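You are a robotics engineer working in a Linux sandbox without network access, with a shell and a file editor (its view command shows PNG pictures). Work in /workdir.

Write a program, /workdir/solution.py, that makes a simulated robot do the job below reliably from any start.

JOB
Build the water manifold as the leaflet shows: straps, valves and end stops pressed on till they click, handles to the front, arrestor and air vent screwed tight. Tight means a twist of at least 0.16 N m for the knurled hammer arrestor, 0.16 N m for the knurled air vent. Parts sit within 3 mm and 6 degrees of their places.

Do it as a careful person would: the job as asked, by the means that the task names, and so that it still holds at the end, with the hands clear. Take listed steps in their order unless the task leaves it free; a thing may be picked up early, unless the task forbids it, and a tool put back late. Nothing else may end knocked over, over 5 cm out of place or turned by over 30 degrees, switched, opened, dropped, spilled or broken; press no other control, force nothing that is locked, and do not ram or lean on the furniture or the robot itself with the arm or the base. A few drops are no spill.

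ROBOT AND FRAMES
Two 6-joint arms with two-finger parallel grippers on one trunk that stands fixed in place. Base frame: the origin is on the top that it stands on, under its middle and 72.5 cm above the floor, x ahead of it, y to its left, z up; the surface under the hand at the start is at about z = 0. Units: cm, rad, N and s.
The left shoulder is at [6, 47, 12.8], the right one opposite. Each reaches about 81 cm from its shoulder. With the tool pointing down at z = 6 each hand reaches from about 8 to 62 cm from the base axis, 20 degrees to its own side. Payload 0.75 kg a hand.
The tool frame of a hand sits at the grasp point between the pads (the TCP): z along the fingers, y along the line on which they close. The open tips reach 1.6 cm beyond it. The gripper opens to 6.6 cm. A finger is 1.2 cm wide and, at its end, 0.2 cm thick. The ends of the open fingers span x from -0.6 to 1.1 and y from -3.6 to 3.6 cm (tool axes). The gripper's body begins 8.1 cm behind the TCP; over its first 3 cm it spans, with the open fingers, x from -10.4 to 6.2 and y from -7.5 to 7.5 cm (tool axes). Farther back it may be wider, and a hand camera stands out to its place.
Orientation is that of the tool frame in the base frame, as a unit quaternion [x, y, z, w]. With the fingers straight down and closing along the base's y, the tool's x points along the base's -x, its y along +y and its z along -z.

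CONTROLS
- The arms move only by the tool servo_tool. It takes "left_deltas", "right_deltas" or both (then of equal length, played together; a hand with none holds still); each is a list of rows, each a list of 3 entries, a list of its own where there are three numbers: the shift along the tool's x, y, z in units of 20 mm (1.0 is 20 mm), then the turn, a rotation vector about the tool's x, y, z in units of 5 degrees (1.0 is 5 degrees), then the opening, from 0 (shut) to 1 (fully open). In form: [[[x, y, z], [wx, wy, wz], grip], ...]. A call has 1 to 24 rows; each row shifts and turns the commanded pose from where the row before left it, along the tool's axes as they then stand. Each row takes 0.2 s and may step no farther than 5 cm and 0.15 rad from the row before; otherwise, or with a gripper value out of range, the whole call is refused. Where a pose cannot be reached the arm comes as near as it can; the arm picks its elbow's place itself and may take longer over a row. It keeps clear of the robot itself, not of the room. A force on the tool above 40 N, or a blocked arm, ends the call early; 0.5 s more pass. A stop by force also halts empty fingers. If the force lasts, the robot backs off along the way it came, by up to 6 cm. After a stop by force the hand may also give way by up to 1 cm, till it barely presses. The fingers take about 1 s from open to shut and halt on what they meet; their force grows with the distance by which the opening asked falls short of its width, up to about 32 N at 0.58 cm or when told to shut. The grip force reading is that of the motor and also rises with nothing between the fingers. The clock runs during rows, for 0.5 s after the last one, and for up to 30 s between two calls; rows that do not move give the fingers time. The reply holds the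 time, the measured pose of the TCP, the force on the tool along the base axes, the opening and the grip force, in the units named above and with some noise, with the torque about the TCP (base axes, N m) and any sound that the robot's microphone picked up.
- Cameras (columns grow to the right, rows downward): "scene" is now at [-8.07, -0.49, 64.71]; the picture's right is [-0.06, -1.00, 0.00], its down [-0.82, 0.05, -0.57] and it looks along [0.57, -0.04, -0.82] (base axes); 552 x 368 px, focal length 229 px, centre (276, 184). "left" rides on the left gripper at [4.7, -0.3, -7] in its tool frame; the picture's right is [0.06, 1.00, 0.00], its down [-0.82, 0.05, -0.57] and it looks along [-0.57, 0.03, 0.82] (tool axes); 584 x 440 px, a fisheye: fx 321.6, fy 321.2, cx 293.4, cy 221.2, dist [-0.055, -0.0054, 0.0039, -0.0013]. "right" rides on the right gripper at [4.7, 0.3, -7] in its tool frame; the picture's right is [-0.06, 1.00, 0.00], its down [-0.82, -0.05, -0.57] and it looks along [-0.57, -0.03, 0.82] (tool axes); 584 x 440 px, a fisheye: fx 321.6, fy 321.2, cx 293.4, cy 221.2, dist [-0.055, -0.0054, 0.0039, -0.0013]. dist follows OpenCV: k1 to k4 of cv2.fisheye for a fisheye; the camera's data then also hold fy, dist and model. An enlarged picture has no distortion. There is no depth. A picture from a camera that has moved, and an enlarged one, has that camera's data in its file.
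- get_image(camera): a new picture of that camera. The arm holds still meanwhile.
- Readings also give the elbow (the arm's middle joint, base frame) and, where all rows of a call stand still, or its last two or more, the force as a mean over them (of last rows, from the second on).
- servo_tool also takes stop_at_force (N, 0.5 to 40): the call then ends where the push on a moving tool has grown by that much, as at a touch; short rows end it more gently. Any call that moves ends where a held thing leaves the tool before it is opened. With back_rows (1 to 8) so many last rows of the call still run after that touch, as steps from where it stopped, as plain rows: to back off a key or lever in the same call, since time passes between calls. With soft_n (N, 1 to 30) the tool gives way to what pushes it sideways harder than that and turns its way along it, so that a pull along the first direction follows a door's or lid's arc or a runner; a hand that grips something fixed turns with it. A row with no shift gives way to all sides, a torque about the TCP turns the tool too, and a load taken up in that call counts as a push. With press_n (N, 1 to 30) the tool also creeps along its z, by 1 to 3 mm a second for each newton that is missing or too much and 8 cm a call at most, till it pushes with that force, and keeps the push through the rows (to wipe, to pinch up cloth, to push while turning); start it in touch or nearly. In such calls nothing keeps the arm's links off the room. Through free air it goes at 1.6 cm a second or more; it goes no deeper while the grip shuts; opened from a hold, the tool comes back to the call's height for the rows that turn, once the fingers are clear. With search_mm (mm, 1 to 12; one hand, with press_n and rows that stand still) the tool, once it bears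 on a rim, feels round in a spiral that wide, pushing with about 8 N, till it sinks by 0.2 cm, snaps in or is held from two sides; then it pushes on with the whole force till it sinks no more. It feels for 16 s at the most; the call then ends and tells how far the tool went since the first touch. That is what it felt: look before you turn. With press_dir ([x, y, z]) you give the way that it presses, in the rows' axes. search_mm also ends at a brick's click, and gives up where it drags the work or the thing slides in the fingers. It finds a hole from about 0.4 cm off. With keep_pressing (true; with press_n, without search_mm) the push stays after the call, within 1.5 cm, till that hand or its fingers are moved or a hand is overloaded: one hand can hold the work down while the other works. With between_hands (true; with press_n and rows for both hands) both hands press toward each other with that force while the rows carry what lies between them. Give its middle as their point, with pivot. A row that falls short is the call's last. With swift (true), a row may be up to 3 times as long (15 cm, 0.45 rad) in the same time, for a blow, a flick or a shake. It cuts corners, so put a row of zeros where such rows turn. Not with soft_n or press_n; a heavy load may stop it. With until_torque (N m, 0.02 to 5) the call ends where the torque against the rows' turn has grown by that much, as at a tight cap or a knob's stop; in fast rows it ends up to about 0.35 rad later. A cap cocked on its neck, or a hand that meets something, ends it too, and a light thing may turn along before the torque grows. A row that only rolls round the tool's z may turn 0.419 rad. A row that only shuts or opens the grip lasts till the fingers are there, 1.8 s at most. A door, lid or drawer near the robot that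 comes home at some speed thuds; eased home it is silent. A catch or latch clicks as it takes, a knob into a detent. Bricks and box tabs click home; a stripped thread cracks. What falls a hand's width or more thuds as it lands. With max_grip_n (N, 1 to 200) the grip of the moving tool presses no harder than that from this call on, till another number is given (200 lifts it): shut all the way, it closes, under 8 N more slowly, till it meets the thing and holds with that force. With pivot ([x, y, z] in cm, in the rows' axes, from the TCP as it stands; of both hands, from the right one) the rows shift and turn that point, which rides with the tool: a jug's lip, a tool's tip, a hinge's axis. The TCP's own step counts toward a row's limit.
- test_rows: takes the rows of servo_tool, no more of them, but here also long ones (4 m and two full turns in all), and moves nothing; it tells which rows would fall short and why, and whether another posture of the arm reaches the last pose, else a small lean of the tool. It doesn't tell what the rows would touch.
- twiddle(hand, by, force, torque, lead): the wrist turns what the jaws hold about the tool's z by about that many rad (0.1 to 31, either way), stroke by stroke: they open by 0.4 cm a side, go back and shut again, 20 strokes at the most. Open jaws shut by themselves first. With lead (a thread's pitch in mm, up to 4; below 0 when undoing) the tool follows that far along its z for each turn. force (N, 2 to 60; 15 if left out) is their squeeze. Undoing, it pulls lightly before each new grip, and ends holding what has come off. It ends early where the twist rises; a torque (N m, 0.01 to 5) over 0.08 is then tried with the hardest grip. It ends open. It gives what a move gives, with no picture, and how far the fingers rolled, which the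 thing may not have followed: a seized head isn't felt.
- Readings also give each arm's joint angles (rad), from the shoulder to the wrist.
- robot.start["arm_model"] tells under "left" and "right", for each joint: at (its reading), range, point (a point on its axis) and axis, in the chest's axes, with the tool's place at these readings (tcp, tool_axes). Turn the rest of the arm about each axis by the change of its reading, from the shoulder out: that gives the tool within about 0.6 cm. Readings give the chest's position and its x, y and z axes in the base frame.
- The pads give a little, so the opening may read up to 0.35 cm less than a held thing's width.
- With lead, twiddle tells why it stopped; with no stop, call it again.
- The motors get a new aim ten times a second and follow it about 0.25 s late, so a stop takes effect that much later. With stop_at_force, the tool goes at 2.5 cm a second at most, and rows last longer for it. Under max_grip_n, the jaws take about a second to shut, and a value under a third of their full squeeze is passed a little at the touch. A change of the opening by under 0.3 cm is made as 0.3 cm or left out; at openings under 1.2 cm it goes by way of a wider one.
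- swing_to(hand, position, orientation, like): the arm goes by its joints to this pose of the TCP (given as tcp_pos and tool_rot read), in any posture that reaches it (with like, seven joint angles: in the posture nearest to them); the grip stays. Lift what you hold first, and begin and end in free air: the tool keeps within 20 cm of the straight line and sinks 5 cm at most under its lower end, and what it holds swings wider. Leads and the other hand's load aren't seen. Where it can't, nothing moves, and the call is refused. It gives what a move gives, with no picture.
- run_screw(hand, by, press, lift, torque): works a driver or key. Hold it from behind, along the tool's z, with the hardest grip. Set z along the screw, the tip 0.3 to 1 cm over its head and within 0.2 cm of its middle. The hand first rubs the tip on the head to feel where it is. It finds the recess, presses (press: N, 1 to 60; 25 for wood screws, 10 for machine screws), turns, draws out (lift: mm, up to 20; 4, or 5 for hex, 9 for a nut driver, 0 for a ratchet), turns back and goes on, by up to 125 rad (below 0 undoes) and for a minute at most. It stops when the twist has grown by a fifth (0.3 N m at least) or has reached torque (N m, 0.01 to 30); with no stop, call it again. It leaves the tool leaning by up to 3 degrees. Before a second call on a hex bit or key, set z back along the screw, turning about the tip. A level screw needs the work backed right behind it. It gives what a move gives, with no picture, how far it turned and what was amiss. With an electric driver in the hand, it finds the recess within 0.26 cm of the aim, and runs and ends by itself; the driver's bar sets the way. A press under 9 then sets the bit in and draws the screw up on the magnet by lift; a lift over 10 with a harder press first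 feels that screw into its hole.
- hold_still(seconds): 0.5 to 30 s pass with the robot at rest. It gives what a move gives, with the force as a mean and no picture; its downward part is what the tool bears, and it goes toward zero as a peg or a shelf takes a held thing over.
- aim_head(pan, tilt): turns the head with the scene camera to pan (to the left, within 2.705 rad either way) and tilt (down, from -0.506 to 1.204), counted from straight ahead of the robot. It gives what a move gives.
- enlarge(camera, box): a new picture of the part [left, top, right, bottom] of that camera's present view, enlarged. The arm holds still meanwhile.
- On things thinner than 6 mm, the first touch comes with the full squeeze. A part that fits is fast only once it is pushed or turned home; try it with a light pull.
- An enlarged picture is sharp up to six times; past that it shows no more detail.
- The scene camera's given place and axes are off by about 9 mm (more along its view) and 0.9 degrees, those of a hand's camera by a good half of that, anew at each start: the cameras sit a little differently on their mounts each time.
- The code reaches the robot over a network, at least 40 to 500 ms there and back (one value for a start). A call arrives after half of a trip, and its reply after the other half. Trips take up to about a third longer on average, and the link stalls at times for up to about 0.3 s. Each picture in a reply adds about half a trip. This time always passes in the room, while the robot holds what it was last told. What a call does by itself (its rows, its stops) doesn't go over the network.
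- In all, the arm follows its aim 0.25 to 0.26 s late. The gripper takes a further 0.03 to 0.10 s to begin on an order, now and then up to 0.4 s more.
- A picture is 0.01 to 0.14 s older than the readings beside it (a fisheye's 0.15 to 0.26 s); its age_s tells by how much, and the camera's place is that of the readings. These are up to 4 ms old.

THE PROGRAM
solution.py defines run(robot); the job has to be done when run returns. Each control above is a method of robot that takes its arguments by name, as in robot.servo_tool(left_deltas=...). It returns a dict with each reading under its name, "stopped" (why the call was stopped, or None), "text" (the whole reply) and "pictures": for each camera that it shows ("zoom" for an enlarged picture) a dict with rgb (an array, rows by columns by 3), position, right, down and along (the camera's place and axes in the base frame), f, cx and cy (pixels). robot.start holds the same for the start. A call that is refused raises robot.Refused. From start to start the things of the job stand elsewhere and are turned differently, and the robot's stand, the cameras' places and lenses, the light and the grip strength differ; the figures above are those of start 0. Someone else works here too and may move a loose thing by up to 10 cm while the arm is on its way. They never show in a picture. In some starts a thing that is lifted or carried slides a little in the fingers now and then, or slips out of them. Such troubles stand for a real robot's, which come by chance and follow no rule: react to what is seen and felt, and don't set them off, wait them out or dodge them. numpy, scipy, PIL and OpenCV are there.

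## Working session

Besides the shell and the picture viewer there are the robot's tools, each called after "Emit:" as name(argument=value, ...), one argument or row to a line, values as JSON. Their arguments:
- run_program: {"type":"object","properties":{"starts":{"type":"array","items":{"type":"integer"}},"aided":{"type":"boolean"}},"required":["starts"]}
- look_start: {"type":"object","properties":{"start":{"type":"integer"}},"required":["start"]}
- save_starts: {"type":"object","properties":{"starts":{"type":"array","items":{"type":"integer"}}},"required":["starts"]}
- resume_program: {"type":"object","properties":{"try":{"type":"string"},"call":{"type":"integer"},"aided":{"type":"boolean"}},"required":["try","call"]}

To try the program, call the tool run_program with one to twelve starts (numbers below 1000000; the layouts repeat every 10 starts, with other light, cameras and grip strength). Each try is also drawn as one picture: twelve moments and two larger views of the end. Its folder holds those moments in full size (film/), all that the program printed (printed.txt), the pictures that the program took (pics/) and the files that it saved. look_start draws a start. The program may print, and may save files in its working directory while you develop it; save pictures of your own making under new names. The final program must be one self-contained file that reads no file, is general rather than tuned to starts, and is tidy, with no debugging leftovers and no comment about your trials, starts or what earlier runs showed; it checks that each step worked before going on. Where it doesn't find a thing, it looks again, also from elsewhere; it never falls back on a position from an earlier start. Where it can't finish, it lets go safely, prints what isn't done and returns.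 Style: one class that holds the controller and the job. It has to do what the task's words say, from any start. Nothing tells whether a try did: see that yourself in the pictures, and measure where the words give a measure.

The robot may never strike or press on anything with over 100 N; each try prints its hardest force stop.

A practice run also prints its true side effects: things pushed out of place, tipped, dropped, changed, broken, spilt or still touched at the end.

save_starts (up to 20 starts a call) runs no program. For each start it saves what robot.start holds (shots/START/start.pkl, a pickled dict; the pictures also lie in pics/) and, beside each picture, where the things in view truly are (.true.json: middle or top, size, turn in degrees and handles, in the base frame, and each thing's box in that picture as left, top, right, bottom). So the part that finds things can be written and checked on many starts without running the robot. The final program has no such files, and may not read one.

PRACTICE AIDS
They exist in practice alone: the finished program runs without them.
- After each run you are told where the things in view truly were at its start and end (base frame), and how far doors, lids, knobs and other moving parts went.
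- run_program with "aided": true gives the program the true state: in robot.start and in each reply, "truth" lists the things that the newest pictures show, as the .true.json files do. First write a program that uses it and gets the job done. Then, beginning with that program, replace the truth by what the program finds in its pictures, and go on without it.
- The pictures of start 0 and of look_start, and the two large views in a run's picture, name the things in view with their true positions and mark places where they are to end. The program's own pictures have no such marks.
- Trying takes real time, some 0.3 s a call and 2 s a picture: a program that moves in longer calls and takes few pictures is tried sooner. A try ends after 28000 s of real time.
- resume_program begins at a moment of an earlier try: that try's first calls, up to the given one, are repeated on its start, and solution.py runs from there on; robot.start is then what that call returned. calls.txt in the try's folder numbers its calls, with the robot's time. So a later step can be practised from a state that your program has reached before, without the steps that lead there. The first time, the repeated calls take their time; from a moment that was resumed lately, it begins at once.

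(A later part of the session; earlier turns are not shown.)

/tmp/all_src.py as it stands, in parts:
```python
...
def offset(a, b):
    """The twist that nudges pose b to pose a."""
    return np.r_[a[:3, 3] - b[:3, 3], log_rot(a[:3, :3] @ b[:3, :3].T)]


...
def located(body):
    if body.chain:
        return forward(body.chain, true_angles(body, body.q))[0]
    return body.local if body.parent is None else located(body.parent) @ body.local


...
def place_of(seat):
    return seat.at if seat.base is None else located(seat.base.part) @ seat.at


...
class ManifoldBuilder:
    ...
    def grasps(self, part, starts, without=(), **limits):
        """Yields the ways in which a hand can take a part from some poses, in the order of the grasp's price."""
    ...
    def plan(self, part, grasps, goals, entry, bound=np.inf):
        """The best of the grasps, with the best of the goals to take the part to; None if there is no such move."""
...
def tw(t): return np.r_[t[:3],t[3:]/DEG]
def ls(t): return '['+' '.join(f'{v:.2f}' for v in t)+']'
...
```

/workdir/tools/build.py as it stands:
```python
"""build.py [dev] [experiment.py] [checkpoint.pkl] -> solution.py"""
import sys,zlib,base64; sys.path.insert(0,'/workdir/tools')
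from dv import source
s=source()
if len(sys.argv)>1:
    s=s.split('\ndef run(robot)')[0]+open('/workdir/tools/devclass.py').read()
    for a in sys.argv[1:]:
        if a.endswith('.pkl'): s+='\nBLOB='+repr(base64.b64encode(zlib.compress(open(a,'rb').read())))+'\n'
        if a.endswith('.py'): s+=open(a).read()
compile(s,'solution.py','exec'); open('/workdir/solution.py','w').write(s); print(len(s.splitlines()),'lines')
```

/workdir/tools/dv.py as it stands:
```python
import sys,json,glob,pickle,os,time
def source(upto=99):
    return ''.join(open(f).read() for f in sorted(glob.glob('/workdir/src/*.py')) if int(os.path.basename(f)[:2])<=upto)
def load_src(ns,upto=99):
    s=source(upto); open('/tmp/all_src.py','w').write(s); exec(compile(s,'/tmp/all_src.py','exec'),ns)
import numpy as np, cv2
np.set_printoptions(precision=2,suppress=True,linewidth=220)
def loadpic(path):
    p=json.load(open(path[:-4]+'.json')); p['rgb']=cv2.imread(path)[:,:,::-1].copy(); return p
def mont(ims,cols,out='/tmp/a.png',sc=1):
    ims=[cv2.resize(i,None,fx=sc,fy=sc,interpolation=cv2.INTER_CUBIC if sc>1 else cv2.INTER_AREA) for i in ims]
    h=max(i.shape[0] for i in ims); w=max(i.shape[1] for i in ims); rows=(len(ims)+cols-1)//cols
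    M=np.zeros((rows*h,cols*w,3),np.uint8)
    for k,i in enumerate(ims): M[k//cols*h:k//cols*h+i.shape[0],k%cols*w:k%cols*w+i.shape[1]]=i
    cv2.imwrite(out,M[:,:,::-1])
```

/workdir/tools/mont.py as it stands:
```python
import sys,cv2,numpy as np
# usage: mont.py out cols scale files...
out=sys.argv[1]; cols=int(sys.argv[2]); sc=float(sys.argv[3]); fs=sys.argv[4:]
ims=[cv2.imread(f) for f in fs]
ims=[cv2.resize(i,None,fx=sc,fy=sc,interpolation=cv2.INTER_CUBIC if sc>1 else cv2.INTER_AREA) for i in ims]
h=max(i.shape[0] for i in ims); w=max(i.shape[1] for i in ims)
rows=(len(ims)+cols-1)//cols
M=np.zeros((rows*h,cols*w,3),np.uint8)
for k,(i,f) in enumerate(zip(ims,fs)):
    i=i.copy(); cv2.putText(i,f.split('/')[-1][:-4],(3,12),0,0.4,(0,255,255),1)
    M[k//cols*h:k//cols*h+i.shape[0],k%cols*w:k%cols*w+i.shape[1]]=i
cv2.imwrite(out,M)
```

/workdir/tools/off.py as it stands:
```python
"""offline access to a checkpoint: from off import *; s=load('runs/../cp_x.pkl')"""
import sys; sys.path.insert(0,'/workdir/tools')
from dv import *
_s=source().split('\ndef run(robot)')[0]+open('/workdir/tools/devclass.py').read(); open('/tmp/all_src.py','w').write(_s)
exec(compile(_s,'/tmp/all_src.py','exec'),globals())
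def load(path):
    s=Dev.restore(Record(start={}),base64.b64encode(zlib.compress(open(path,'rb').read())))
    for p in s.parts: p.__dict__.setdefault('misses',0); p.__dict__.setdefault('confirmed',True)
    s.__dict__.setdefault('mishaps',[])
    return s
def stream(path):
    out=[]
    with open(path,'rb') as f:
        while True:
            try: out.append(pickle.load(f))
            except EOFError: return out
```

```bash
cd /workdir && cp solution_042.py solution.py && for n in vent arrestor strap "end stop"; do echo "== $n"; grep -h "DONE $n" runs/040_start*/log.txt | awk '{for(i=1;i<=NF;i++) if($i=="misfit") printf "%s(z %s) ", $(i+1), $(i+4)}'; echo; done; grep -h "tighten" runs/040_start*/log.txt | awk '{printf "%s ", $6}'; echo
```

```text
== vent
0.08(z -0.01) 0.04(z 0.00) 0.11(z -0.06) 0.12(z -0.04) 0.08(z 0.00) 0.12(z 0.08) 0.11(z -0.02) 0.10(z -0.05) 0.08(z 0.02) 0.13(z -0.04) 0.12(z -0.07) 
== arrestor
0.13(z 0.10) 0.10(z 0.06) 0.11(z 0.10) 0.17(z 0.13) 0.23(z 0.20) 0.21(z 0.19) 0.09(z 0.08) 0.23(z 0.18) 0.08(z 0.05) 0.20(z 0.18) 0.09(z 0.06) 
== strap
0.06(z 0.02) 0.07(z 0.01) 0.07(z 0.04) 0.08(z 0.03) 0.07(z 0.02) 0.12(z 0.09) 0.06(z -0.03) 0.10(z 0.06) 0.07(z -0.02) 0.08(z 0.04) 0.31(z -0.15) 0.09(z 0.05) 0.07(z 0.05) 0.09(z 0.06) 0.09(z 0.06) 0.07(z 0.05) 0.11(z 0.08) 0.05(z -0.00) 0.06(z 0.00) 0.10(z -0.00) 0.08(z 0.04) 0.08(z -0.03) 0.11(z 0.06) 
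== end stop
0.16(z 0.14) 0.08(z 0.07) 0.15(z 0.13) 0.03(z 0.01) 0.07(z 0.04) 0.07(z 0.05) 0.12(z 0.08) 0.20(z 0.15) 0.03(z 0.01) 0.12(z 0.07) 0.17(z 0.16) 0.13(z 0.12) 0.09(z 0.08) 0.04(z 0.01) 0.11(z 0.10) 0.05(z 0.01) 0.03(z 0.02) 0.17(z 0.16) 0.18(z 0.16) 0.13(z 0.11) 0.10(z 0.07) 0.10(z 0.08) 
0.58 0.39 0.65 0.42 0.45 0.48 0.49 0.53 0.44 0.41 0.73 0.48 0.75 0.47 0.62 0.47 0.38 0.44 0.71 0.41 0.49 0.43 
```

```bash
cd /workdir && python3 tools/build.py dev
```

```text
2389 lines
```

Emit:
run_program(
  starts=[230,231,232,233,234,235,236,237,238,239,247,249],
  aided=false,
)

```text
start 230: the program ran to its end; ended at 1172 s after 589 calls; force stops 0; side effects: none; picture: runs/044_start230/film.png
truly, at the start (base frame, cm): blue manifold bar middle [51.1, -7.0, 2.4], turned -90.0 degrees; blue pex pipe middle [43.0, 32.7, 4.9], turned -90.0 degrees; blue pex pipe middle [48.0, 32.8, 4.9], turned -90.0 degrees; blue pex pipe middle [53.0, 32.8, 4.9], turned -90.0 degrees; blue pex pipe middle [43.0, 27.7, 4.9], turned -90.0 degrees; red manifold bar middle [44.5, 1.5, 2.4], turned -87.0 degrees; red pex pipe middle [48.0, 27.8, 4.9], turned -90.0 degrees; red pex pipe middle [53.0, 27.8, 4.9], turned -90.0 degrees; blue shut-off valve middle [19.9, 21.1, 3.1], turned -82.0 degrees; blue shut-off valve middle [25.5, 27.8, 3.1], turned -75.0 degrees; blue shut-off valve middle [16.6, 26.7, 3.1], turned -68.0 degrees; blue shut-off valve middle [32.9, 25.1, 3.1], turned -98.0 degrees; knurled hammer arrestor middle [41.7, -25.1, 5.4], turned -74.0 degrees; red shut-off valve middle [17.1, -17.0, 3.1], turned -81.0 degrees; red shut-off valve middle [23.1, -31.4, 3.1], turned -83.0 degrees; brass end stop middle [23.3, -24.1, 1.5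], turned -93.0 degrees
truly, at the end (base frame, cm): blue manifold bar middle [36.2, 0.1, 5.4], turned -90.0 degrees; blue pex pipe middle [36.2, -5.3, 14.1], turned -84.0 degrees; blue pex pipe middle [36.2, 5.5, 14.1], turned -119.0 degrees; blue pex pipe middle [36.2, 10.9, 14.1], turned -104.0 degrees; blue pex pipe middle [36.3, 0.1, 14.1], turned -135.0 degrees; red manifold bar middle [27.8, 0.1, 5.4], turned -90.0 degrees; red pex pipe middle [27.8, 5.4, 14.1], turned -135.0 degrees; red pex pipe middle [27.8, 10.9, 14.1], turned -139.0 degrees; blue shut-off valve middle [35.6, 5.5, 8.7], turned -91.0 degrees; blue shut-off valve middle [35.6, 0.1, 8.7], turned -90.0 degrees; blue shut-off valve middle [35.6, 10.9, 8.7], turned -90.0 degrees; blue shut-off valve middle [35.6, -5.3, 8.7], turned -91.0 degrees; knurled hammer arrestor middle [36.2, -10.7, 11.0], turned -52.0 degrees; red shut-off valve middle [27.1, 5.5, 8.7], turned -90.0 degrees; red shut-off valve middle [27.1, 10.9, 8.7], turned -90.0 degrees; brass end stop middle [27.8, -5.3, 7.1], turned 178.0 degrees
blue bar: a bar has been moved, and its stubs could be mistaken for one another
red valve: the red valve is not home
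The manifold is built.

start 231: the program ran to its end; ended at 1346 s after 651 calls; force stops 0; side effects: none; picture: runs/044_start231/film.png
truly, at the start (base frame, cm): blue manifold bar middle [44.9, 0.3, 2.4], turned -89.0 degrees; blue pex pipe middle [35.4, 25.8, 4.9], turned -86.0 degrees; blue pex pipe middle [40.4, 26.2, 4.9], turned -86.0 degrees; blue pex pipe middle [45.4, 26.6, 4.9], turned -86.0 degrees; blue pex pipe middle [35.8, 20.9, 4.9], turned -86.0 degrees; red manifold bar middle [39.7, -5.2, 2.4], turned -89.0 degrees; red pex pipe middle [40.8, 21.2, 4.9], turned -86.0 degrees; red pex pipe middle [45.8, 21.6, 4.9], turned -86.0 degrees; blue shut-off valve middle [19.3, 19.9, 3.1], turned -101.0 degrees; blue shut-off valve middle [11.7, 15.8, 3.1], turned -120.0 degrees; blue shut-off valve middle [15.3, 27.4, 1.2], turned -42.0 degrees; blue shut-off valve middle [25.6, 21.9, 3.1], turned -106.0 degrees; knurled hammer arrestor middle [43.3, -27.7, 5.4], turned -72.0 degrees; red shut-off valve middle [23.0, -28.4, 3.1], turned -67.0 degrees; red shut-off valve middle [10.9, -25.4, 3.1], turned -63.0 degrees; brass end stop middle [30.7, -28.8, 1.5], turned -61.0 degrees
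truly, at the end (base frame, cm): blue manifold bar middle [31.2, -5.1, 5.4], turned -90.0 degrees; blue pex pipe middle [31.2, -5.0, 14.1], turned -105.0 degrees; blue pex pipe middle [31.2, 0.3, 14.1], turned -117.0 degrees; blue pex pipe middle [31.2, 5.8, 14.1], turned -120.0 degrees; blue pex pipe middle [31.2, -10.4, 14.1], turned 150.0 degrees; red manifold bar middle [22.8, -5.0, 5.4], turned -90.0 degrees; red pex pipe middle [22.8, 0.4, 14.1], turned -119.0 degrees; red pex pipe middle [22.8, 5.8, 14.1], turned -151.0 degrees; blue shut-off valve middle [30.6, -10.4, 8.7], turned -90.0 degrees; blue shut-off valve middle [30.6, 0.4, 8.7], turned -91.0 degrees; blue shut-off valve middle [30.6, 5.7, 8.7], turned -90.0 degrees; blue shut-off valve middle [30.6, -5.0, 8.7], turned -90.0 degrees; knurled hammer arrestor middle [31.2, -15.9, 11.0], turned -64.0 degrees; red shut-off valve middle [22.2, 5.8, 8.7], turned -91.0 degrees; red shut-off valve middle [22.2, 0.4, 8.7], turned -91.0 degrees; brass end stop middle [22.8, -5.0, 7.1], turned -46.0 degrees
The manifold is built.

start 232: the program ran to its end; ended at 1397 s after 627 calls; force stops 0; side effects: none; picture: runs/044_start232/film.png
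truly, at the start (base frame, cm): blue manifold bar middle [43.4, -6.2, 2.4], turned -92.0 degrees; blue pex pipe middle [40.4, 27.6, 4.9], turned -95.0 degrees; blue pex pipe middle [45.4, 27.2, 4.9], turned -95.0 degrees; blue pex pipe middle [50.4, 26.7, 4.9], turned -95.0 degrees; blue pex pipe middle [40.0, 22.7, 4.9], turned -95.0 degrees; red manifold bar middle [8.6, -11.5, 2.4], turned -92.0 degrees; red pex pipe middle [44.9, 22.2, 4.9], turned -95.0 degrees; red pex pipe middle [49.9, 21.7, 4.9], turned -95.0 degrees; blue shut-off valve middle [18.4, 18.1, 3.1], turned -112.0 degrees; blue shut-off valve middle [10.6, 18.6, 1.2], turned -75.0 degrees; blue shut-off valve middle [31.4, 26.3, 3.1], turned -52.0 degrees; blue shut-off valve middle [31.2, 20.3, 3.1], turned -70.0 degrees; knurled hammer arrestor middle [45.0, -26.3, 5.4], turned -87.0 degrees; red shut-off valve middle [14.5, -24.5, 3.1], turned -62.0 degrees; red shut-off valve middle [22.6, -35.4, 3.1], turned -106.0 degrees; brass end stop middle [25.3, -28.3, 1.5], turned -86.0 degrees
truly, at the end (base frame, cm): blue manifold bar middle [31.3, -5.0, 5.4], turned -90.0 degrees; blue pex pipe middle [31.2, -10.4, 14.1], turned -94.0 degrees; blue pex pipe middle [31.3, 0.4, 14.1], turned -121.0 degrees; blue pex pipe middle [31.3, 5.8, 14.1], turned -119.0 degrees; blue pex pipe middle [31.2, -5.0, 14.1], turned -118.0 degrees; red manifold bar middle [22.8, -5.0, 5.4], turned -90.0 degrees; red pex pipe middle [22.8, 0.4, 14.1], turned -163.0 degrees; red pex pipe middle [22.8, 5.7, 14.1], turned -150.0 degrees; blue shut-off valve middle [30.6, -5.0, 8.7], turned -90.0 degrees; blue shut-off valve middle [30.6, 5.8, 8.7], turned -90.0 degrees; blue shut-off valve middle [30.6, -10.4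, 8.7], turned -91.0 degrees; blue shut-off valve middle [30.6, 0.4, 8.7], turned -91.0 degrees; knurled hammer arrestor middle [31.3, -15.8, 11.0], turned -81.0 degrees; red shut-off valve middle [22.2, 5.8, 8.7], turned -91.0 degrees; red shut-off valve middle [22.1, 0.4, 8.7], turned -90.0 degrees; brass end stop middle [22.8, -5.0, 7.1], turned -72.0 degrees
blue valve: the arm was stopped on its way
The manifold is built.

start 233: the program ran to its end; ended at 1416 s after 646 calls; force stops 0; side effects: none; picture: runs/044_start233/film.png
truly, at the start (base frame, cm): blue manifold bar middle [45.4, -4.6, 2.4], turned -88.0 degrees; blue pex pipe middle [42.3, 26.5, 4.9], turned -88.0 degrees; blue pex pipe middle [47.3, 26.7, 4.9], turned -88.0 degrees; blue pex pipe middle [52.3, 26.8, 4.9], turned -88.0 degrees; blue pex pipe middle [42.5, 21.5, 4.9], turned -88.0 degrees; red manifold bar middle [39.7, -3.2, 2.4], turned -92.0 degrees; red pex pipe middle [47.5, 21.7, 4.9], turned -88.0 degrees; red pex pipe middle [52.5, 21.8, 4.9], turned -88.0 degrees; blue shut-off valve middle [14.1, 6.1, 3.1], turned -90.0 degrees; blue shut-off valve middle [11.3, 19.2, 1.2], turned -27.0 degrees; blue shut-off valve middle [20.6, 26.5, 3.1], turned -66.0 degrees; blue shut-off valve middle [33.0, 20.0, 3.1], turned -114.0 degrees; knurled hammer arrestor middle [34.4, -26.4, 5.4], turned -88.0 degrees; red shut-off valve middle [7.4, -22.4, 3.1], turned -65.0 degrees; red shut-off valve middle [17.9, -35.5, 3.1], turned -101.0 degrees; brass end stop middle [40.0, -28.2, 1.5], turned -78.0 degrees
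truly, at the end (base frame, cm): blue manifold bar middle [31.3, -5.0, 5.4], turned -90.0 degrees; blue pex pipe middle [31.2, -10.4, 14.1], turned -94.0 degrees; blue pex pipe middle [31.2, -5.0, 14.1], turned -118.0 degrees; blue pex pipe middle [31.3, 5.7, 14.1], turned -117.0 degrees; blue pex pipe middle [31.2, 0.4, 14.1], turned -106.0 degrees; red manifold bar middle [22.8, -5.0, 5.4], turned -90.0 degrees; red pex pipe middle [22.8, 0.4, 14.1], turned -164.0 degrees; red pex pipe middle [22.9, 5.8, 14.1], turned -151.0 degrees; blue shut-off valve middle [30.6, 0.4, 8.7], turned -90.0 degrees; blue shut-off valve middle [30.6, 5.7, 8.7], turned -87.0 degrees; blue shut-off valve middle [30.6, -5.0, 8.7], turned -90.0 degrees; blue shut-off valve middle [30.6, -10.4, 8.7], turned -90.0 degrees; knurled hammer arrestor middle [31.3, -15.8, 11.0], turned -56.0 degrees; red shut-off valve middle [22.2, 5.8, 8.7], turned -91.0 degrees; red shut-off valve middle [22.2, 0.4, 8.7], turned -90.0 degrees; brass end stop middle [22.8, -5.0, 7.1], turned -18.0 degrees
The manifold is built.

start 234: the program ran to its end; ended at 1322 s after 648 calls; force stops 0; side effects: none; picture: runs/044_start234/film.png
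truly, at the start (base frame, cm): blue manifold bar middle [45.6, -8.8, 2.4], turned -90.0 degrees; blue pex pipe middle [36.7, 24.2, 4.9], turned -93.0 degrees; blue pex pipe middle [41.7, 24.0, 4.9], turned -93.0 degrees; blue pex pipe middle [46.7, 23.7, 4.9], turned -93.0 degrees; blue pex pipe middle [36.4, 19.2, 4.9], turned -93.0 degrees; red manifold bar middle [40.8, -6.1, 2.4], turned -89.0 degrees; red pex pipe middle [41.4, 19.0, 4.9], turned -93.0 degrees; red pex pipe middle [46.4, 18.7, 4.9], turned -93.0 degrees; blue shut-off valve middle [10.8, 14.7, 3.1], turned -118.0 degrees; blue shut-off valve middle [14.2, 22.3, 1.2], turned -17.0 degrees; blue shut-off valve middle [7.2, 31.1, 3.1], turned -79.0 degrees; blue shut-off valve middle [23.2, 22.2, 3.1], turned -116.0 degrees; knurled hammer arrestor middle [34.6, -28.0, 5.4], turned -74.0 degrees; red shut-off valve middle [12.0, -16.8, 3.1], turned -110.0 degrees; red shut-off valve middle [11.4, -30.7, 3.1], turned -99.0 degrees; brass end stop middle [24.4, -28.2, 1.5], turned -96.0 degrees
truly, at the end (base frame, cm): blue manifold bar middle [31.2, -5.1, 5.4], turned -90.0 degrees; blue pex pipe middle [31.2, -10.4, 14.1], turned -91.0 degrees; blue pex pipe middle [31.2, -5.0, 14.1], turned -122.0 degrees; blue pex pipe middle [31.2, 5.7, 14.1], turned -119.0 degrees; blue pex pipe middle [31.2, 0.4, 14.1], turned -108.0 degrees; red manifold bar middle [22.7, -5.1, 5.4], turned -90.0 degrees; red pex pipe middle [22.7, 0.4, 14.1], turned -133.0 degrees; red pex pipe middle [22.7, 5.8, 14.1], turned -150.0 degrees; blue shut-off valve middle [30.5, -5.0, 8.7], turned -92.0 degrees; blue shut-off valve middle [30.5, 5.7, 8.7], turned -89.0 degrees; blue shut-off valve middle [30.5, 0.4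, 8.7], turned -93.0 degrees; blue shut-off valve middle [30.5, -10.4, 8.7], turned -91.0 degrees; knurled hammer arrestor middle [31.2, -15.9, 11.0], turned -78.0 degrees; red shut-off valve middle [22.1, 5.7, 8.7], turned -89.0 degrees; red shut-off valve middle [22.1, 0.3, 8.7], turned -90.0 degrees; brass end stop middle [22.7, -5.1, 7.1], turned -92.0 degrees
The manifold is built.

start 235: the program ran to its end; ended at 1162 s after 585 calls; force stops 0; side effects: none; picture: runs/044_start235/film.png
truly, at the start (base frame, cm): blue manifold bar middle [50.2, -4.0, 2.4], turned -90.0 degrees; blue pex pipe middle [44.0, 32.1, 4.9], turned -96.0 degrees; blue pex pipe middle [49.0, 31.6, 4.9], turned -96.0 degrees; blue pex pipe middle [53.9, 31.1, 4.9], turned -96.0 degrees; blue pex pipe middle [43.5, 27.1, 4.9], turned -96.0 degrees; red manifold bar middle [44.8, 0.4, 2.4], turned -90.0 degrees; red pex pipe middle [48.4, 26.6, 4.9], turned -96.0 degrees; red pex pipe middle [53.4, 26.1, 4.9], turned -96.0 degrees; blue shut-off valve middle [15.3, 15.9, 3.1], turned -71.0 degrees; blue shut-off valve middle [12.6, 29.6, 3.1], turned -100.0 degrees; blue shut-off valve middle [19.5, 27.1, 3.1], turned -79.0 degrees; blue shut-off valve middle [22.5, 22.0, 3.1], turned -86.0 degrees; knurled hammer arrestor middle [44.8, -23.3, 5.4], turned -94.0 degrees; red shut-off valve middle [19.3, -16.9, 3.1], turned -91.0 degrees; red shut-off valve middle [27.3, -31.1, 3.1], turned -51.0 degrees; brass end stop middle [26.1, -21.8, 1.5], turned -83.0 degrees
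truly, at the end (base frame, cm): blue manifold bar middle [36.2, 0.1, 5.4], turned -90.0 degrees; blue pex pipe middle [36.2, -5.3, 14.1], turned -107.0 degrees; blue pex pipe middle [36.2, 5.5, 14.1], turned -120.0 degrees; blue pex pipe middle [36.2, 10.9, 14.1], turned -105.0 degrees; blue pex pipe middle [36.2, 0.0, 14.1], turned -136.0 degrees; red manifold bar middle [27.8, 0.0, 5.4], turned -90.0 degrees; red pex pipe middle [27.8, 5.4, 14.1], turned -135.0 degrees; red pex pipe middle [27.8, 10.8, 14.1], turned -137.0 degrees; blue shut-off valve middle [35.5, 10.9, 8.7], turned -90.0 degrees; blue shut-off valve middle [35.5, 5.5, 8.7], turned -90.0 degrees; blue shut-off valve middle [35.6, 0.1, 8.7], turned -91.0 degrees; blue shut-off valve middle [35.6, -5.3, 8.7], turned -93.0 degrees; knurled hammer arrestor middle [36.3, -10.7, 11.0], turned -70.0 degrees; red shut-off valve middle [27.1, 5.4, 8.7], turned -90.0 degrees; red shut-off valve middle [27.2, 10.8, 8.7], turned -90.0 degrees; brass end stop middle [27.8, -5.4, 7.1], turned 125.0 degrees
The manifold is built.

start 236: the program ran to its end; ended at 1200 s after 583 calls; force stops 0; side effects: none; picture: runs/044_start236/film.png
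truly, at the start (base frame, cm): blue manifold bar middle [46.8, -13.0, 2.4], turned 92.0 degrees; blue pex pipe middle [38.9, 26.8, 4.9], turned -87.0 degrees; blue pex pipe middle [43.9, 27.0, 4.9], turned -87.0 degrees; blue pex pipe middle [48.9, 27.2, 4.9], turned -87.0 degrees; blue pex pipe middle [39.1, 21.8, 4.9], turned -87.0 degrees; red manifold bar middle [40.6, -7.0, 2.4], turned -93.0 degrees; red pex pipe middle [44.1, 22.0, 4.9], turned -87.0 degrees; red pex pipe middle [49.1, 22.2, 4.9], turned -87.0 degrees; blue shut-off valve middle [20.9, 18.1, 1.2], turned -57.0 degrees; blue shut-off valve middle [13.1, 14.6, 3.1], turned -69.0 degrees; blue shut-off valve middle [7.7, 23.1, 3.1], turned -58.0 degrees; blue shut-off valve middle [30.2, 17.3, 3.1], turned -97.0 degrees; knurled hammer arrestor middle [40.6, -27.0, 5.4], turned -73.0 degrees; red shut-off valve middle [11.4, -19.1, 3.1], turned -92.0 degrees; red shut-off valve middle [18.7, -28.5, 3.1], turned -127.0 degrees; brass end stop middle [27.5, -27.6, 1.5], turned -82.0 degrees
truly, at the end (base frame, cm): blue manifold bar middle [31.2, -5.0, 5.4], turned -90.0 degrees; blue pex pipe middle [31.2, -10.4, 14.1], turned -91.0 degrees; blue pex pipe middle [31.3, 0.4, 14.1], turned -120.0 degrees; blue pex pipe middle [31.2, 5.8, 14.1], turned -117.0 degrees; blue pex pipe middle [31.2, -4.9, 14.1], turned -106.0 degrees; red manifold bar middle [22.8, -5.0, 5.4], turned -90.0 degrees; red pex pipe middle [22.8, 0.4, 14.1], turned -110.0 degrees; red pex pipe middle [22.7, 5.8, 14.1], turned -149.0 degrees; blue shut-off valve middle [30.6, 5.8, 8.7], turned -91.0 degrees; blue shut-off valve middle [30.5, -5.0, 8.7], turned -92.0 degrees; blue shut-off valve middle [30.6, 0.4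, 8.7], turned -90.0 degrees; blue shut-off valve middle [30.5, -10.4, 8.7], turned -91.0 degrees; knurled hammer arrestor middle [31.2, -15.8, 11.0], turned -57.0 degrees; red shut-off valve middle [22.1, 0.4, 8.7], turned -90.0 degrees; red shut-off valve middle [22.1, 5.8, 8.7], turned -90.0 degrees; brass end stop middle [22.8, -5.0, 7.1], turned -56.0 degrees
The manifold is built.

start 237: the program ran to its end; ended at 1393 s after 611 calls; force stops 0; side effects: none; picture: runs/044_start237/film.png
truly, at the start (base frame, cm): blue manifold bar middle [36.1, -4.3, 2.4], turned -90.0 degrees; blue pex pipe middle [24.4, 22.2, 4.9], turned -83.0 degrees; blue pex pipe middle [29.4, 22.8, 4.9], turned -83.0 degrees; blue pex pipe middle [34.4, 23.4, 4.9], turned -83.0 degrees; blue pex pipe middle [25.1, 17.2, 4.9], turned -83.0 degrees; red manifold bar middle [29.8, -3.5, 2.4], turned -87.0 degrees; red pex pipe middle [30.0, 17.8, 4.9], turned -83.0 degrees; red pex pipe middle [35.0, 18.5, 4.9], turned -83.0 degrees; blue shut-off valve middle [7.2, 18.7, 3.1], turned -81.0 degrees; blue shut-off valve middle [13.5, 26.0, 3.1], turned -122.0 degrees; blue shut-off valve middle [2.3, 26.4, 3.1], turned -86.0 degrees; blue shut-off valve middle [17.8, 16.8, 3.1], turned -91.0 degrees; knurled hammer arrestor middle [31.8, -30.2, 1.5], turned -101.0 degrees; red shut-off valve middle [0.5, -27.9, 3.1], turned -60.0 degrees; red shut-off valve middle [10.7, -29.6, 3.1], turned -77.0 degrees; brass end stop middle [20.4, -26.3, 1.5], turned -96.0 degrees
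truly, at the end (base frame, cm): blue manifold bar middle [21.2, -5.0, 5.4], turned -90.0 degrees; blue pex pipe middle [21.2, -10.4, 14.1], turned -163.0 degrees; blue pex pipe middle [21.2, 0.5, 14.1], turned -122.0 degrees; blue pex pipe middle [21.2, 5.8, 14.1], turned -120.0 degrees; blue pex pipe middle [21.2, -5.0, 14.1], turned -137.0 degrees; red manifold bar middle [12.8, -5.0, 5.4], turned -90.0 degrees; red pex pipe middle [12.8, 0.4, 14.1], turned -179.0 degrees; red pex pipe middle [12.8, 5.8, 14.1], turned 166.0 degrees; blue shut-off valve middle [20.5, 0.4, 8.7], turned -92.0 degrees; blue shut-off valve middle [20.5, -5.0, 8.7], turned -90.0 degrees; blue shut-off valve middle [20.5, 5.8, 8.7], turned -90.0 degrees; blue shut-off valve middle [20.5, -10.4, 8.7], turned -90.0 degrees; knurled hammer arrestor middle [21.1, -15.8, 11.0], turned 103.0 degrees; red shut-off valve middle [12.1, 0.4, 8.7], turned -89.0 degrees; red shut-off valve middle [12.1, 5.8, 8.7], turned -89.0 degrees; brass end stop middle [12.8, -5.0, 7.1], turned -50.0 degrees
The manifold is built.

start 238: the program ran to its end; ended at 1412 s after 678 calls; force stops 0; side effects: none; picture: runs/044_start238/film.png
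truly, at the start (base frame, cm): blue manifold bar middle [46.1, -4.9, 2.4], turned -89.0 degrees; blue pex pipe middle [34.7, 25.5, 4.9], turned -90.0 degrees; blue pex pipe middle [39.7, 25.5, 4.9], turned -90.0 degrees; blue pex pipe middle [44.7, 25.5, 4.9], turned -90.0 degrees; blue pex pipe middle [34.7, 20.5, 4.9], turned -90.0 degrees; red manifold bar middle [40.2, -6.5, 2.4], turned -88.0 degrees; red pex pipe middle [39.7, 20.5, 4.9], turned -90.0 degrees; red pex pipe middle [44.7, 20.5, 4.9], turned -90.0 degrees; blue shut-off valve middle [9.4, 7.5, 1.2], turned -90.0 degrees; blue shut-off valve middle [18.3, 25.0, 3.1], turned -56.0 degrees; blue shut-off valve middle [27.8, 25.8, 3.1], turned -106.0 degrees; blue shut-off valve middle [24.6, 17.6, 3.1], turned -104.0 degrees; knurled hammer arrestor middle [38.0, -27.3, 5.4], turned -95.0 degrees; red shut-off valve middle [11.6, -17.0, 3.1], turned -105.0 degrees; red shut-off valve middle [17.1, -31.5, 3.1], turned -75.0 degrees; brass end stop middle [22.7, -27.7, 1.5], turned -95.0 degrees
truly, at the end (base frame, cm): blue manifold bar middle [31.2, -4.9, 5.4], turned -90.0 degrees; blue pex pipe middle [31.3, -5.0, 14.1], turned -105.0 degrees; blue pex pipe middle [31.2, 0.4, 14.1], turned -116.0 degrees; blue pex pipe middle [31.3, 5.9, 14.1], turned -119.0 degrees; blue pex pipe middle [31.2, -10.3, 14.1], turned 149.0 degrees; red manifold bar middle [22.8, -5.0, 5.4], turned -90.0 degrees; red pex pipe middle [22.8, 0.4, 14.1], turned -120.0 degrees; red pex pipe middle [22.7, 5.9, 14.1], turned -135.0 degrees; blue shut-off valve middle [30.6, 5.9, 8.7], turned -89.0 degrees; blue shut-off valve middle [30.6, 0.5, 8.7], turned -89.0 degrees; blue shut-off valve middle [30.6, -10.3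, 8.7], turned -91.0 degrees; blue shut-off valve middle [30.6, -4.9, 8.7], turned -91.0 degrees; knurled hammer arrestor middle [31.2, -15.7, 11.0], turned -90.0 degrees; red shut-off valve middle [22.1, 0.4, 8.7], turned -91.0 degrees; red shut-off valve middle [22.1, 5.8, 8.7], turned -89.0 degrees; brass end stop middle [22.8, -10.4, 7.1], turned -60.0 degrees
vent: the arm was stopped on its way
end stop: the end stop is not home
The manifold is built.

start 239: the program ran to its end; ended at 1696 s after 787 calls; force stops 0; side effects: none; picture: runs/044_start239/film.png
truly, at the start (base frame, cm): blue manifold bar middle [35.6, -8.1, 2.4], turned -88.0 degrees; blue pex pipe middle [24.6, 25.3, 4.9], turned -93.0 degrees; blue pex pipe middle [29.6, 25.0, 4.9], turned -93.0 degrees; blue pex pipe middle [34.6, 24.7, 4.9], turned -93.0 degrees; blue pex pipe middle [24.3, 20.3, 4.9], turned -93.0 degrees; red manifold bar middle [29.1, -4.7, 2.4], turned -89.0 degrees; red pex pipe middle [29.3, 20.0, 4.9], turned -93.0 degrees; red pex pipe middle [34.3, 19.7, 4.9], turned -93.0 degrees; blue shut-off valve middle [8.4, 19.7, 3.1], turned -90.0 degrees; blue shut-off valve middle [-0.7, 12.9, 3.1], turned -108.0 degrees; blue shut-off valve middle [7.7, 31.1, 1.2], turned -132.0 degrees; blue shut-off valve middle [16.3, 18.8, 3.1], turned -84.0 degrees; knurled hammer arrestor middle [25.9, -26.7, 5.4], turned -85.0 degrees; red shut-off valve middle [7.1, -29.3, 3.1], turned -88.0 degrees; red shut-off valve middle [-2.9, -22.2, 3.1], turned -71.0 degrees; brass end stop middle [18.9, -28.6, 1.5], turned -98.0 degrees
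truly, at the end (base frame, cm): blue manifold bar middle [21.3, -5.0, 5.4], turned -90.0 degrees; blue pex pipe middle [21.3, -5.0, 14.1], turned -165.0 degrees; blue pex pipe middle [21.3, 0.4, 14.1], turned -135.0 degrees; blue pex pipe middle [21.3, -10.4, 14.1], turned -90.0 degrees; blue pex pipe middle [21.3, 5.8, 14.1], turned -105.0 degrees; red manifold bar middle [12.8, -4.9, 5.4], turned -90.0 degrees; red pex pipe middle [12.8, 0.4, 14.1], turned -179.0 degrees; red pex pipe middle [12.8, 5.8, 14.1], turned 144.0 degrees; blue shut-off valve middle [20.6, -5.0, 8.7], turned -91.0 degrees; blue shut-off valve middle [20.6, 0.4, 8.7], turned -90.0 degrees; blue shut-off valve middle [20.6, 5.8, 8.7], turned -90.0 degrees; blue shut-off valve middle [20.6, -10.4, 8.7], turned -91.0 degrees; knurled hammer arrestor middle [21.3, -15.8, 11.0], turned -68.0 degrees; red shut-off valve middle [12.2, 5.9, 8.7], turned -91.0 degrees; red shut-off valve middle [12.2, 0.5, 8.7], turned -90.0 degrees; brass end stop middle [12.8, -4.9, 7.1], turned -81.0 degrees
The manifold is built.

start 247: the program ran to its end; ended at 1501 s after 664 calls; force stops 0; side effects: none; picture: runs/044_start247/film.png
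truly, at the start (base frame, cm): blue manifold bar middle [36.1, -4.3, 2.4], turned -90.0 degrees; blue pex pipe middle [24.4, 22.2, 4.9], turned -83.0 degrees; blue pex pipe middle [29.4, 22.8, 4.9], turned -83.0 degrees; blue pex pipe middle [34.4, 23.4, 4.9], turned -83.0 degrees; blue pex pipe middle [25.1, 17.2, 4.9], turned -83.0 degrees; red manifold bar middle [29.8, -3.5, 2.4], turned -87.0 degrees; red pex pipe middle [30.0, 17.8, 4.9], turned -83.0 degrees; red pex pipe middle [35.0, 18.5, 4.9], turned -83.0 degrees; blue shut-off valve middle [7.2, 18.7, 3.1], turned -81.0 degrees; blue shut-off valve middle [13.5, 26.0, 3.1], turned -122.0 degrees; blue shut-off valve middle [2.3, 26.4, 3.1], turned -86.0 degrees; blue shut-off valve middle [17.8, 16.8, 3.1], turned -91.0 degrees; knurled hammer arrestor middle [31.8, -30.2, 1.5], turned -101.0 degrees; red shut-off valve middle [0.5, -27.9, 3.1], turned -60.0 degrees; red shut-off valve middle [10.7, -29.6, 3.1], turned -77.0 degrees; brass end stop middle [20.4, -26.3, 1.5], turned -96.0 degrees
truly, at the end (base frame, cm): blue manifold bar middle [21.2, -4.9, 5.4], turned -90.0 degrees; blue pex pipe middle [21.1, -10.3, 14.1], turned -164.0 degrees; blue pex pipe middle [21.2, 0.5, 14.1], turned -107.0 degrees; blue pex pipe middle [21.3, 5.9, 14.1], turned -120.0 degrees; blue pex pipe middle [21.2, -4.9, 14.1], turned -134.0 degrees; red manifold bar middle [12.8, -4.9, 5.4], turned -90.0 degrees; red pex pipe middle [12.8, 0.5, 14.1], turned -178.0 degrees; red pex pipe middle [12.8, 5.9, 14.1], turned 165.0 degrees; blue shut-off valve middle [20.5, 0.5, 8.7], turned -92.0 degrees; blue shut-off valve middle [20.5, -4.9, 8.7], turned -89.0 degrees; blue shut-off valve middle [20.6, 5.9,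 8.7], turned -89.0 degrees; blue shut-off valve middle [20.5, -10.3, 8.7], turned -91.0 degrees; knurled hammer arrestor middle [21.2, -15.7, 11.0], turned 99.0 degrees; red shut-off valve middle [12.1, 0.4, 8.7], turned -89.0 degrees; red shut-off valve middle [12.2, 5.9, 8.7], turned -90.0 degrees; brass end stop middle [12.8, -4.9, 7.1], turned -48.0 degrees
The manifold is built.

start 249: the program ran to its end; ended at 2258 s after 884 calls; force stops 0; side effects: none; picture: runs/044_start249/film.png
truly, at the start (base frame, cm): blue manifold bar middle [35.6, -8.1, 2.4], turned -88.0 degrees; blue pex pipe middle [24.6, 25.3, 4.9], turned -93.0 degrees; blue pex pipe middle [29.6, 25.0, 4.9], turned -93.0 degrees; blue pex pipe middle [34.6, 24.7, 4.9], turned -93.0 degrees; blue pex pipe middle [24.3, 20.3, 4.9], turned -93.0 degrees; red manifold bar middle [29.1, -4.7, 2.4], turned -89.0 degrees; red pex pipe middle [29.3, 20.0, 4.9], turned -93.0 degrees; red pex pipe middle [34.3, 19.7, 4.9], turned -93.0 degrees; blue shut-off valve middle [8.4, 19.7, 3.1], turned -90.0 degrees; blue shut-off valve middle [-0.7, 12.9, 3.1], turned -108.0 degrees; blue shut-off valve middle [7.7, 31.1, 1.2], turned -132.0 degrees; blue shut-off valve middle [16.3, 18.8, 3.1], turned -84.0 degrees; knurled hammer arrestor middle [25.9, -26.7, 5.4], turned -85.0 degrees; red shut-off valve middle [7.1, -29.3, 3.1], turned -88.0 degrees; red shut-off valve middle [-2.9, -22.2, 3.1], turned -71.0 degrees; brass end stop middle [18.9, -28.6, 1.5], turned -98.0 degrees
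truly, at the end (base frame, cm): blue manifold bar middle [21.2, -5.0, 5.4], turned -90.0 degrees; blue pex pipe middle [21.2, -5.0, 14.1], turned -165.0 degrees; blue pex pipe middle [21.2, 0.5, 14.1], turned -134.0 degrees; blue pex pipe middle [21.2, -10.3, 14.1], turned -88.0 degrees; blue pex pipe middle [21.2, 5.8, 14.1], turned -105.0 degrees; red manifold bar middle [12.8, -5.0, 5.4], turned -90.0 degrees; red pex pipe middle [12.8, 0.4, 14.1], turned 166.0 degrees; red pex pipe middle [12.8, 5.8, 14.1], turned 142.0 degrees; blue shut-off valve middle [20.6, -5.0, 8.7], turned -91.0 degrees; blue shut-off valve middle [20.6, 0.4, 8.7], turned -91.0 degrees; blue shut-off valve middle [20.6, 5.8, 8.7], turned -90.0 degrees; blue shut-off valve middle [20.6, -10.2, 8.7], turned -106.0 degrees; knurled hammer arrestor middle [21.2, -15.8, 11.0], turned -79.0 degrees; red shut-off valve middle [12.2, 5.8, 8.7], turned -92.0 degrees; red shut-off valve middle [12.2, 0.4, 8.7], turned -90.0 degrees; brass end stop middle [12.8, -10.4, 7.1], turned 105.0 degrees
red bar: a bar has been moved, and its stubs could be mistaken for one another
vent: the arm was stopped on its way
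blue valve: the handle of the blue valve is not to the front
blue valve: the handle of the blue valve is not to the front
end stop: the arm was stopped on its way
The manifold is built.
```

```bash
cd /workdir && cp solution_042.py solution.py && awk '/FILL 7 /{f=1} /FILL 8 /{f=0} f' runs/044_start249/log.txt | cut -c1-210; ls runs/044_start249/cp_0[78]*
```

```text
[369 890s] FILL 7 blue valve
[369 890s] PICK blue valve [16.47 18.97 3.10] left cost 2.20 tilt 20 h (0, 0, 5.85) w 2.68 gap 1.8 hid 0  to [21.26 -10.25 5.57]
[372 921s]   look blue_valve 117/0.77  | poor 
[372 921s]   handle sd 0.8 
[374 926s]   look blue_valve 182/0.69  | poor 
[375 930s]   settled 1 [-0.02 0.02 0.02 0.14 -0.21 -0.23]
[378 934s]   look  load 176/0.65  | poor 
[378 934s]   in hand [0.02 -0.02 0.01 0.72 -0.14 -0.53] w 2.61 grip 33.0
[380 941s]   look board 320/0.72 load 176/0.59  | poor 
[382 946s]   look board 341/0.72 load 177/0.58  | poor 
[382 946s]   settled 0 [-0.00 -0.05 -0.12 0.71 0.15 -0.53]
[384 954s]   press 10  went [-0.02 -0.18 -2.14 -1.05 0.01 0.48] over 0.12 F [-0.2, -3.1, 5.1] w 2.61
[386 958s]   > servo_tool  heard: snap snap
[386 958s]   push 22 went [-0.04 0.08 -1.01 1.22 0.32 -0.16] F [-0.1, -0.7, 19.3] T [-0.05, 0.05, 0.14] w 2.55 q [-1.30 0.63 1.04 -0.06 1.10 0.33]
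[390 963s]   look board 539/0.72  | poor 
[390 963s]   handle sd 1.3 
[390 963s] SETBACK the handle of the blue valve is not to the front
[397 972s] SURVEY 5s missing [] poor 
[397 972s] FILL 7 blue valve
[399 989s]   look board 768/0.72  | poor 
[399 989s]   handle sd 0.9 
[401 994s]   look board 742/0.71  | poor vent:22/0.43
[402 998s]   settled 1 [-0.07 -0.04 -0.03 -0.15 0.12 0.17]
[406 1005s]   > servo_tool  heard: pop pop
[406 1005s]   settled 3 [0.02 0.04 -0.03 0.08 0.01 -0.23]
[408 1008s]   > servo_tool  heard: snap snap
[408 1008s]   push 22 went [-0.07 -0.10 -0.30 -0.67 0.27 0.17] F [-1.1, -1.9, 22.2] T [-0.13, 0.02, 0.03] w 2.55 q [1.17 0.07 1.84 0.08 1.01 -0.38]
[412 1014s]   look board 680/0.69  | poor 
[414 1022s]   look board 541/0.70  | poor 
[414 1022s]   handle sd 1.3 SIGHT -> 1.1 turned 0.1
[414 1022s] SETBACK the handle of the blue valve is not to the front
[421 1030s] SURVEY 5s missing [] poor 
[421 1030s] FILL 7 blue valve
[423 1047s]   look board 716/0.70  | poor 
[423 1047s]   handle sd 0.9 
[425 1053s]   look board 720/0.69  | poor vent:22/0.41
[425 1053s]   settled 0 [-0.10 -0.03 -0.02 0.18 0.18 0.52]
[432 1066s]   settled 6 [0.02 -0.07 -0.10 -0.10 -0.06 0.10]
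[437 1073s]   look board 652/0.71  | poor 
[439 1080s]   look board 549/0.69  | poor 
[439 1080s]   handle sd 1.3 SIGHT -> 1.1 turned -0.1
[439 1080s] DONE blue valve misfit 0.76 [-0.04 -0.01 -0.02 -0.10 0.23 -14.04] 68/0.55
runs/044_start249/cp_07_369.pkl
runs/044_start249/cp_07_390.pkl
runs/044_start249/cp_07_414.pkl
runs/044_start249/cp_08_439.pkl
```

```bash
cd /workdir && sed -n 120,189p src/55_plan.py; grep -c "not to the front" runs/04[024]_start*/printed.txt | grep -v ":0"
```

```text
    return Record(**{**usual, **others}, holds=holds, entry=entry, forces=forces)


def hold(point, width, count=24, roll=0.0):
    """A point to grip, the width there, the number of directions around it, and the hand's roll away from level."""
    return point, width, count, roll


def round_holds(width, *heights):
    return [hold((0, 0, height), width) for height in heights]


ANY_TILT = (20, 10, 30, 0, 40, -10, 50, -20, -30, 55, -45, 60, -50, 70)
SHUNT_TILT = (90, -90, 75, -75, 105, -105, 60, -60, 120, -120, 130, -130)
FIRM = (22, 26, 29, 31, 31)
HANDLING = {
    'bar': handling([hold((0, 0, 2.1), 2.56, 2), hold((0, 0, 3.9), 1.54)], 1.2, [5], turns=1, slim=False,
                    tilts=(0, 10, 20, -10, 30, -20, 40),
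                    spare=[hold((x, 0, 1.25), 2.5, roll=math.pi / 2) for x in (2.7, -2.7)]),
    'strap': handling([hold((0, 0, 1.5), 2.38, 2)], 1.3, FIRM, turns=2, slim=False, tilts=(10, 0, 20, -10, 30, -20),
                      spare=[*[hold((x, 0, 1.5), 2.38, 2) for x in (3, -3, 5.5, -5.5)],
                             *[hold((x, 0, 0.685), 1.37, 8, math.pi / 2) for x in (2.5, -2.5, 5, -5)]],
                      halfway=[ON_END], clicks=True),
    'vent': handling(round_holds(3.56, 4.6, 5.3), 1.3, [6], tilts=(0, 15, -15, 30), depths=(0,), screwed=True),
    'arrestor': handling(round_holds(2.66, 7.5, 6), 1.3, [6], tilts=(0, 15, -15, 30), depths=(0,), screwed=True),
    'valve': handling(round_holds(2.68, 4.5, 5.4, 5.85), 2.2, FIRM, turns=1, clicks=True, halfway=[ON_SIDE, ON_HANDLE],
                      spare=[*round_holds(2.68, 0.8, 0.35), hold((0, -2.55, 3.1), 3.1, roll=math.pi / 2),
                             hold((0, 0, 3.1), 6.2, roll=math.pi / 2)]),
    'stop': handling(round_holds(2.66, 1.8, 2.4), 2.2, FIRM, clicks=True,
                     spare=[*round_holds(2.66, 1.2, 0.7), hold((0, 0, 1.5), 2.97, roll=math.pi / 2)]),
    'pipe': handling(round_holds(1.54, 5.5, 7, 8), 2.2, [12, 12], tilts=ANY_TILT[:10], depths=(0.3, 1, 1.3),
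                     both_ends=True)}


def handling_of(thing):
    return HANDLING[thing.name.split()[-1]]


def is_upright(part):
    return located(part)[2, 2] > 0.5


def is_lying(part):
    return abs(located(part)[2, 2]) < 0.5


def make_seat(name, base, at):
    """A place for a part: on the part in another seat, or else on the table."""
    return Record(name=name, base=base, at=at, part=None, fast=False, done=False, tries=0, turnings=0)


def place_of(seat):
    return seat.at if seat.base is None else located(seat.base.part) @ seat.at


def leaflet_seats():
    """All seats, in the order of the leaflet's steps."""
    def port(name, bar, number, height=2.55):
        return make_seat(name, bar, pose(((number - 3) * PORT_PITCH, 0, height)))

    board = make_seat('board', None, pose())
    blue = make_seat('blue bar', board, pose((0, BAR_ROW, 2.9)))
    red = make_seat('red bar', board, pose((0, -BAR_ROW, 2.9)))
    straps = [make_seat('strap', board, pose((x, 0, 5.5)) @ turned(Z, math.pi / 2)) for x in (POST_X, -POST_X)]
    blue_valves = [port('blue valve', blue, number) for number in (4, 3, 2, 1)]
    red_valves = [port('red valve', red, number) for number in (1, 2)]
    return [board, blue, red, *straps, port('vent', red, 5, 2.7), port('arrestor', blue, 5, 2.7),
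            *blue_valves, *red_valves, port('end stop', red, 3), port('end stop', red, 4),
            *[make_seat('blue pipe', valve, pose(Z * 4)) for valve in blue_valves],
            *[make_seat('red pipe', valve, pose(Z * 4)) for valve in red_valves[::-1]]]
runs/042_start210/printed.txt:1
runs/042_start211/printed.txt:1
runs/042_start212/printed.txt:1
runs/042_start216/printed.txt:1
runs/044_start249/printed.txt:2
```

```bash
cd /workdir && cat > /tmp/t16.py <<'E'
import sys; sys.path.insert(0,'/workdir/tools')
from off import *
for cp in ('cp_07_390','cp_07_414','cp_08_439'):
    s=load(f'/workdir/runs/044_start249/{cp}.pkl'); seat=s.seats[7]; p=seat.part
    print(cp,ls(tw(offset(p.local,seat.at))),seat.fast,seat.turnings)
    if cp<'cp_08':
        s.say=lambda *a:None
        m=s.plan(p,s.grasps(p,[located(p)]),[place_of(seat)],0); g=m.grasp
        print('  ',m.arm.side,'cost',m.cost,'tilt',math.degrees(math.atan2(-g[2,0],-g[2,2])),m.point,m.width,m.gap,'tool y in part',ls(g[:3,1]),'tool z',ls(g[:3,2]),'tcp',ls(g[:3,3]))
E
cd /tmp && OMP_NUM_THREADS=1 python3 /tmp/t16.py; cd /workdir; R=runs/044_start249; python3 tools/mont.py /tmp/m.png 4 0.8 $R/ov_0374_* $R/ov_0378_* $R/ov_0380_* $R/ov_0382_* $R/ov_0390_* $R/ov_0401_* $R/ov_0412_* $R/ov_0414_* $R/ov_0425_* $R/ov_0437_* $R/ov_0439_*; grep -h -B3 -A14 "SETBACK the handle" runs/0[34]*_start*/log.txt | grep "SETBACK the handle\|DONE\|pop\|settled" | cut -c1-150 | tail -60
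```

```text
cp_07_390 [-0.02 -0.02 -0.05 0.03 0.47 -9.49] True 1
   right cost 1.4736562684372194 tilt 10.0 (0, 0, 5.85) 2.68 1.8 tool y in part [-0.00 -1.00 0.00] tool z [-0.17 0.00 -0.98] tcp [-0.12 0.00 6.89]
cp_07_414 [-0.04 -0.01 -0.03 -0.11 0.14 -13.82] True 2
   right cost 1.5243659058785874 tilt 10.0 (0, 0, 5.85) 2.68 1.8 tool y in part [-0.00 -1.00 0.00] tool z [-0.17 0.00 -0.98] tcp [-0.12 0.00 6.89]
cp_08_439 [-0.04 -0.01 -0.02 -0.10 0.23 -14.04] True 2
[233 438s] SETBACK the handle of the blue valve is not to the front
[246 458s]   settled 2 [0.00 0.09 0.07 0.05 0.10 -0.21]
[248 461s]   > servo_tool  heard: pop pop
[252 465s]   settled 5 [-0.04 0.06 0.10 0.10 -0.14 -0.12]
[256 469s] DONE blue valve misfit 0.22 [0.04 -0.01 0.19 0.48 0.03 -0.33] 109/0.67
[328 632s] SETBACK the handle of the blue valve is not to the front
[347 668s]   settled 4 [-0.00 -0.11 0.01 -0.12 0.12 -0.05]
[349 672s]   > servo_tool  heard: pop pop
[350 673s]   settled 2 [-0.02 -0.03 0.02 0.05 0.12 0.04]
[407 739s] SETBACK the handle of the red valve is not to the front
[418 758s]   settled 0 [-0.00 -0.05 -0.02 -0.05 0.14 0.10]
[420 762s]   > servo_tool  heard: pop pop
[421 763s]   settled 2 [0.03 -0.04 -0.07 0.11 0.07 -0.01]
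[427 770s] DONE red valve misfit 0.05 [-0.01 0.02 -0.01 -0.19 0.24 0.09] 115/0.72
[294 569s] SETBACK the handle of the blue valve is not to the front
[308 592s]   settled 2 [0.02 0.03 -0.16 0.22 0.04 0.07]
[312 597s]   > servo_tool  heard: pop pop
[313 598s]   settled 4 [-0.01 -0.02 0.12 -0.02 0.02 -0.26]
[320 607s] DONE blue valve misfit 0.15 [0.01 -0.03 -0.09 0.24 0.17 -1.67] 117/0.64
[390 963s] SETBACK the handle of the blue valve is not to the front
[402 998s]   settled 1 [-0.07 -0.04 -0.03 -0.15 0.12 0.17]
[406 1005s]   > servo_tool  heard: pop pop
[406 1005s]   settled 3 [0.02 0.04 -0.03 0.08 0.01 -0.23]
[414 1022s] SETBACK the handle of the blue valve is not to the front
[425 1053s]   settled 0 [-0.10 -0.03 -0.02 0.18 0.18 0.52]
[432 1066s]   settled 6 [0.02 -0.07 -0.10 -0.10 -0.06 0.10]
[439 1080s] DONE blue valve misfit 0.76 [-0.04 -0.01 -0.02 -0.10 0.23 -14.04] 68/0.55
```

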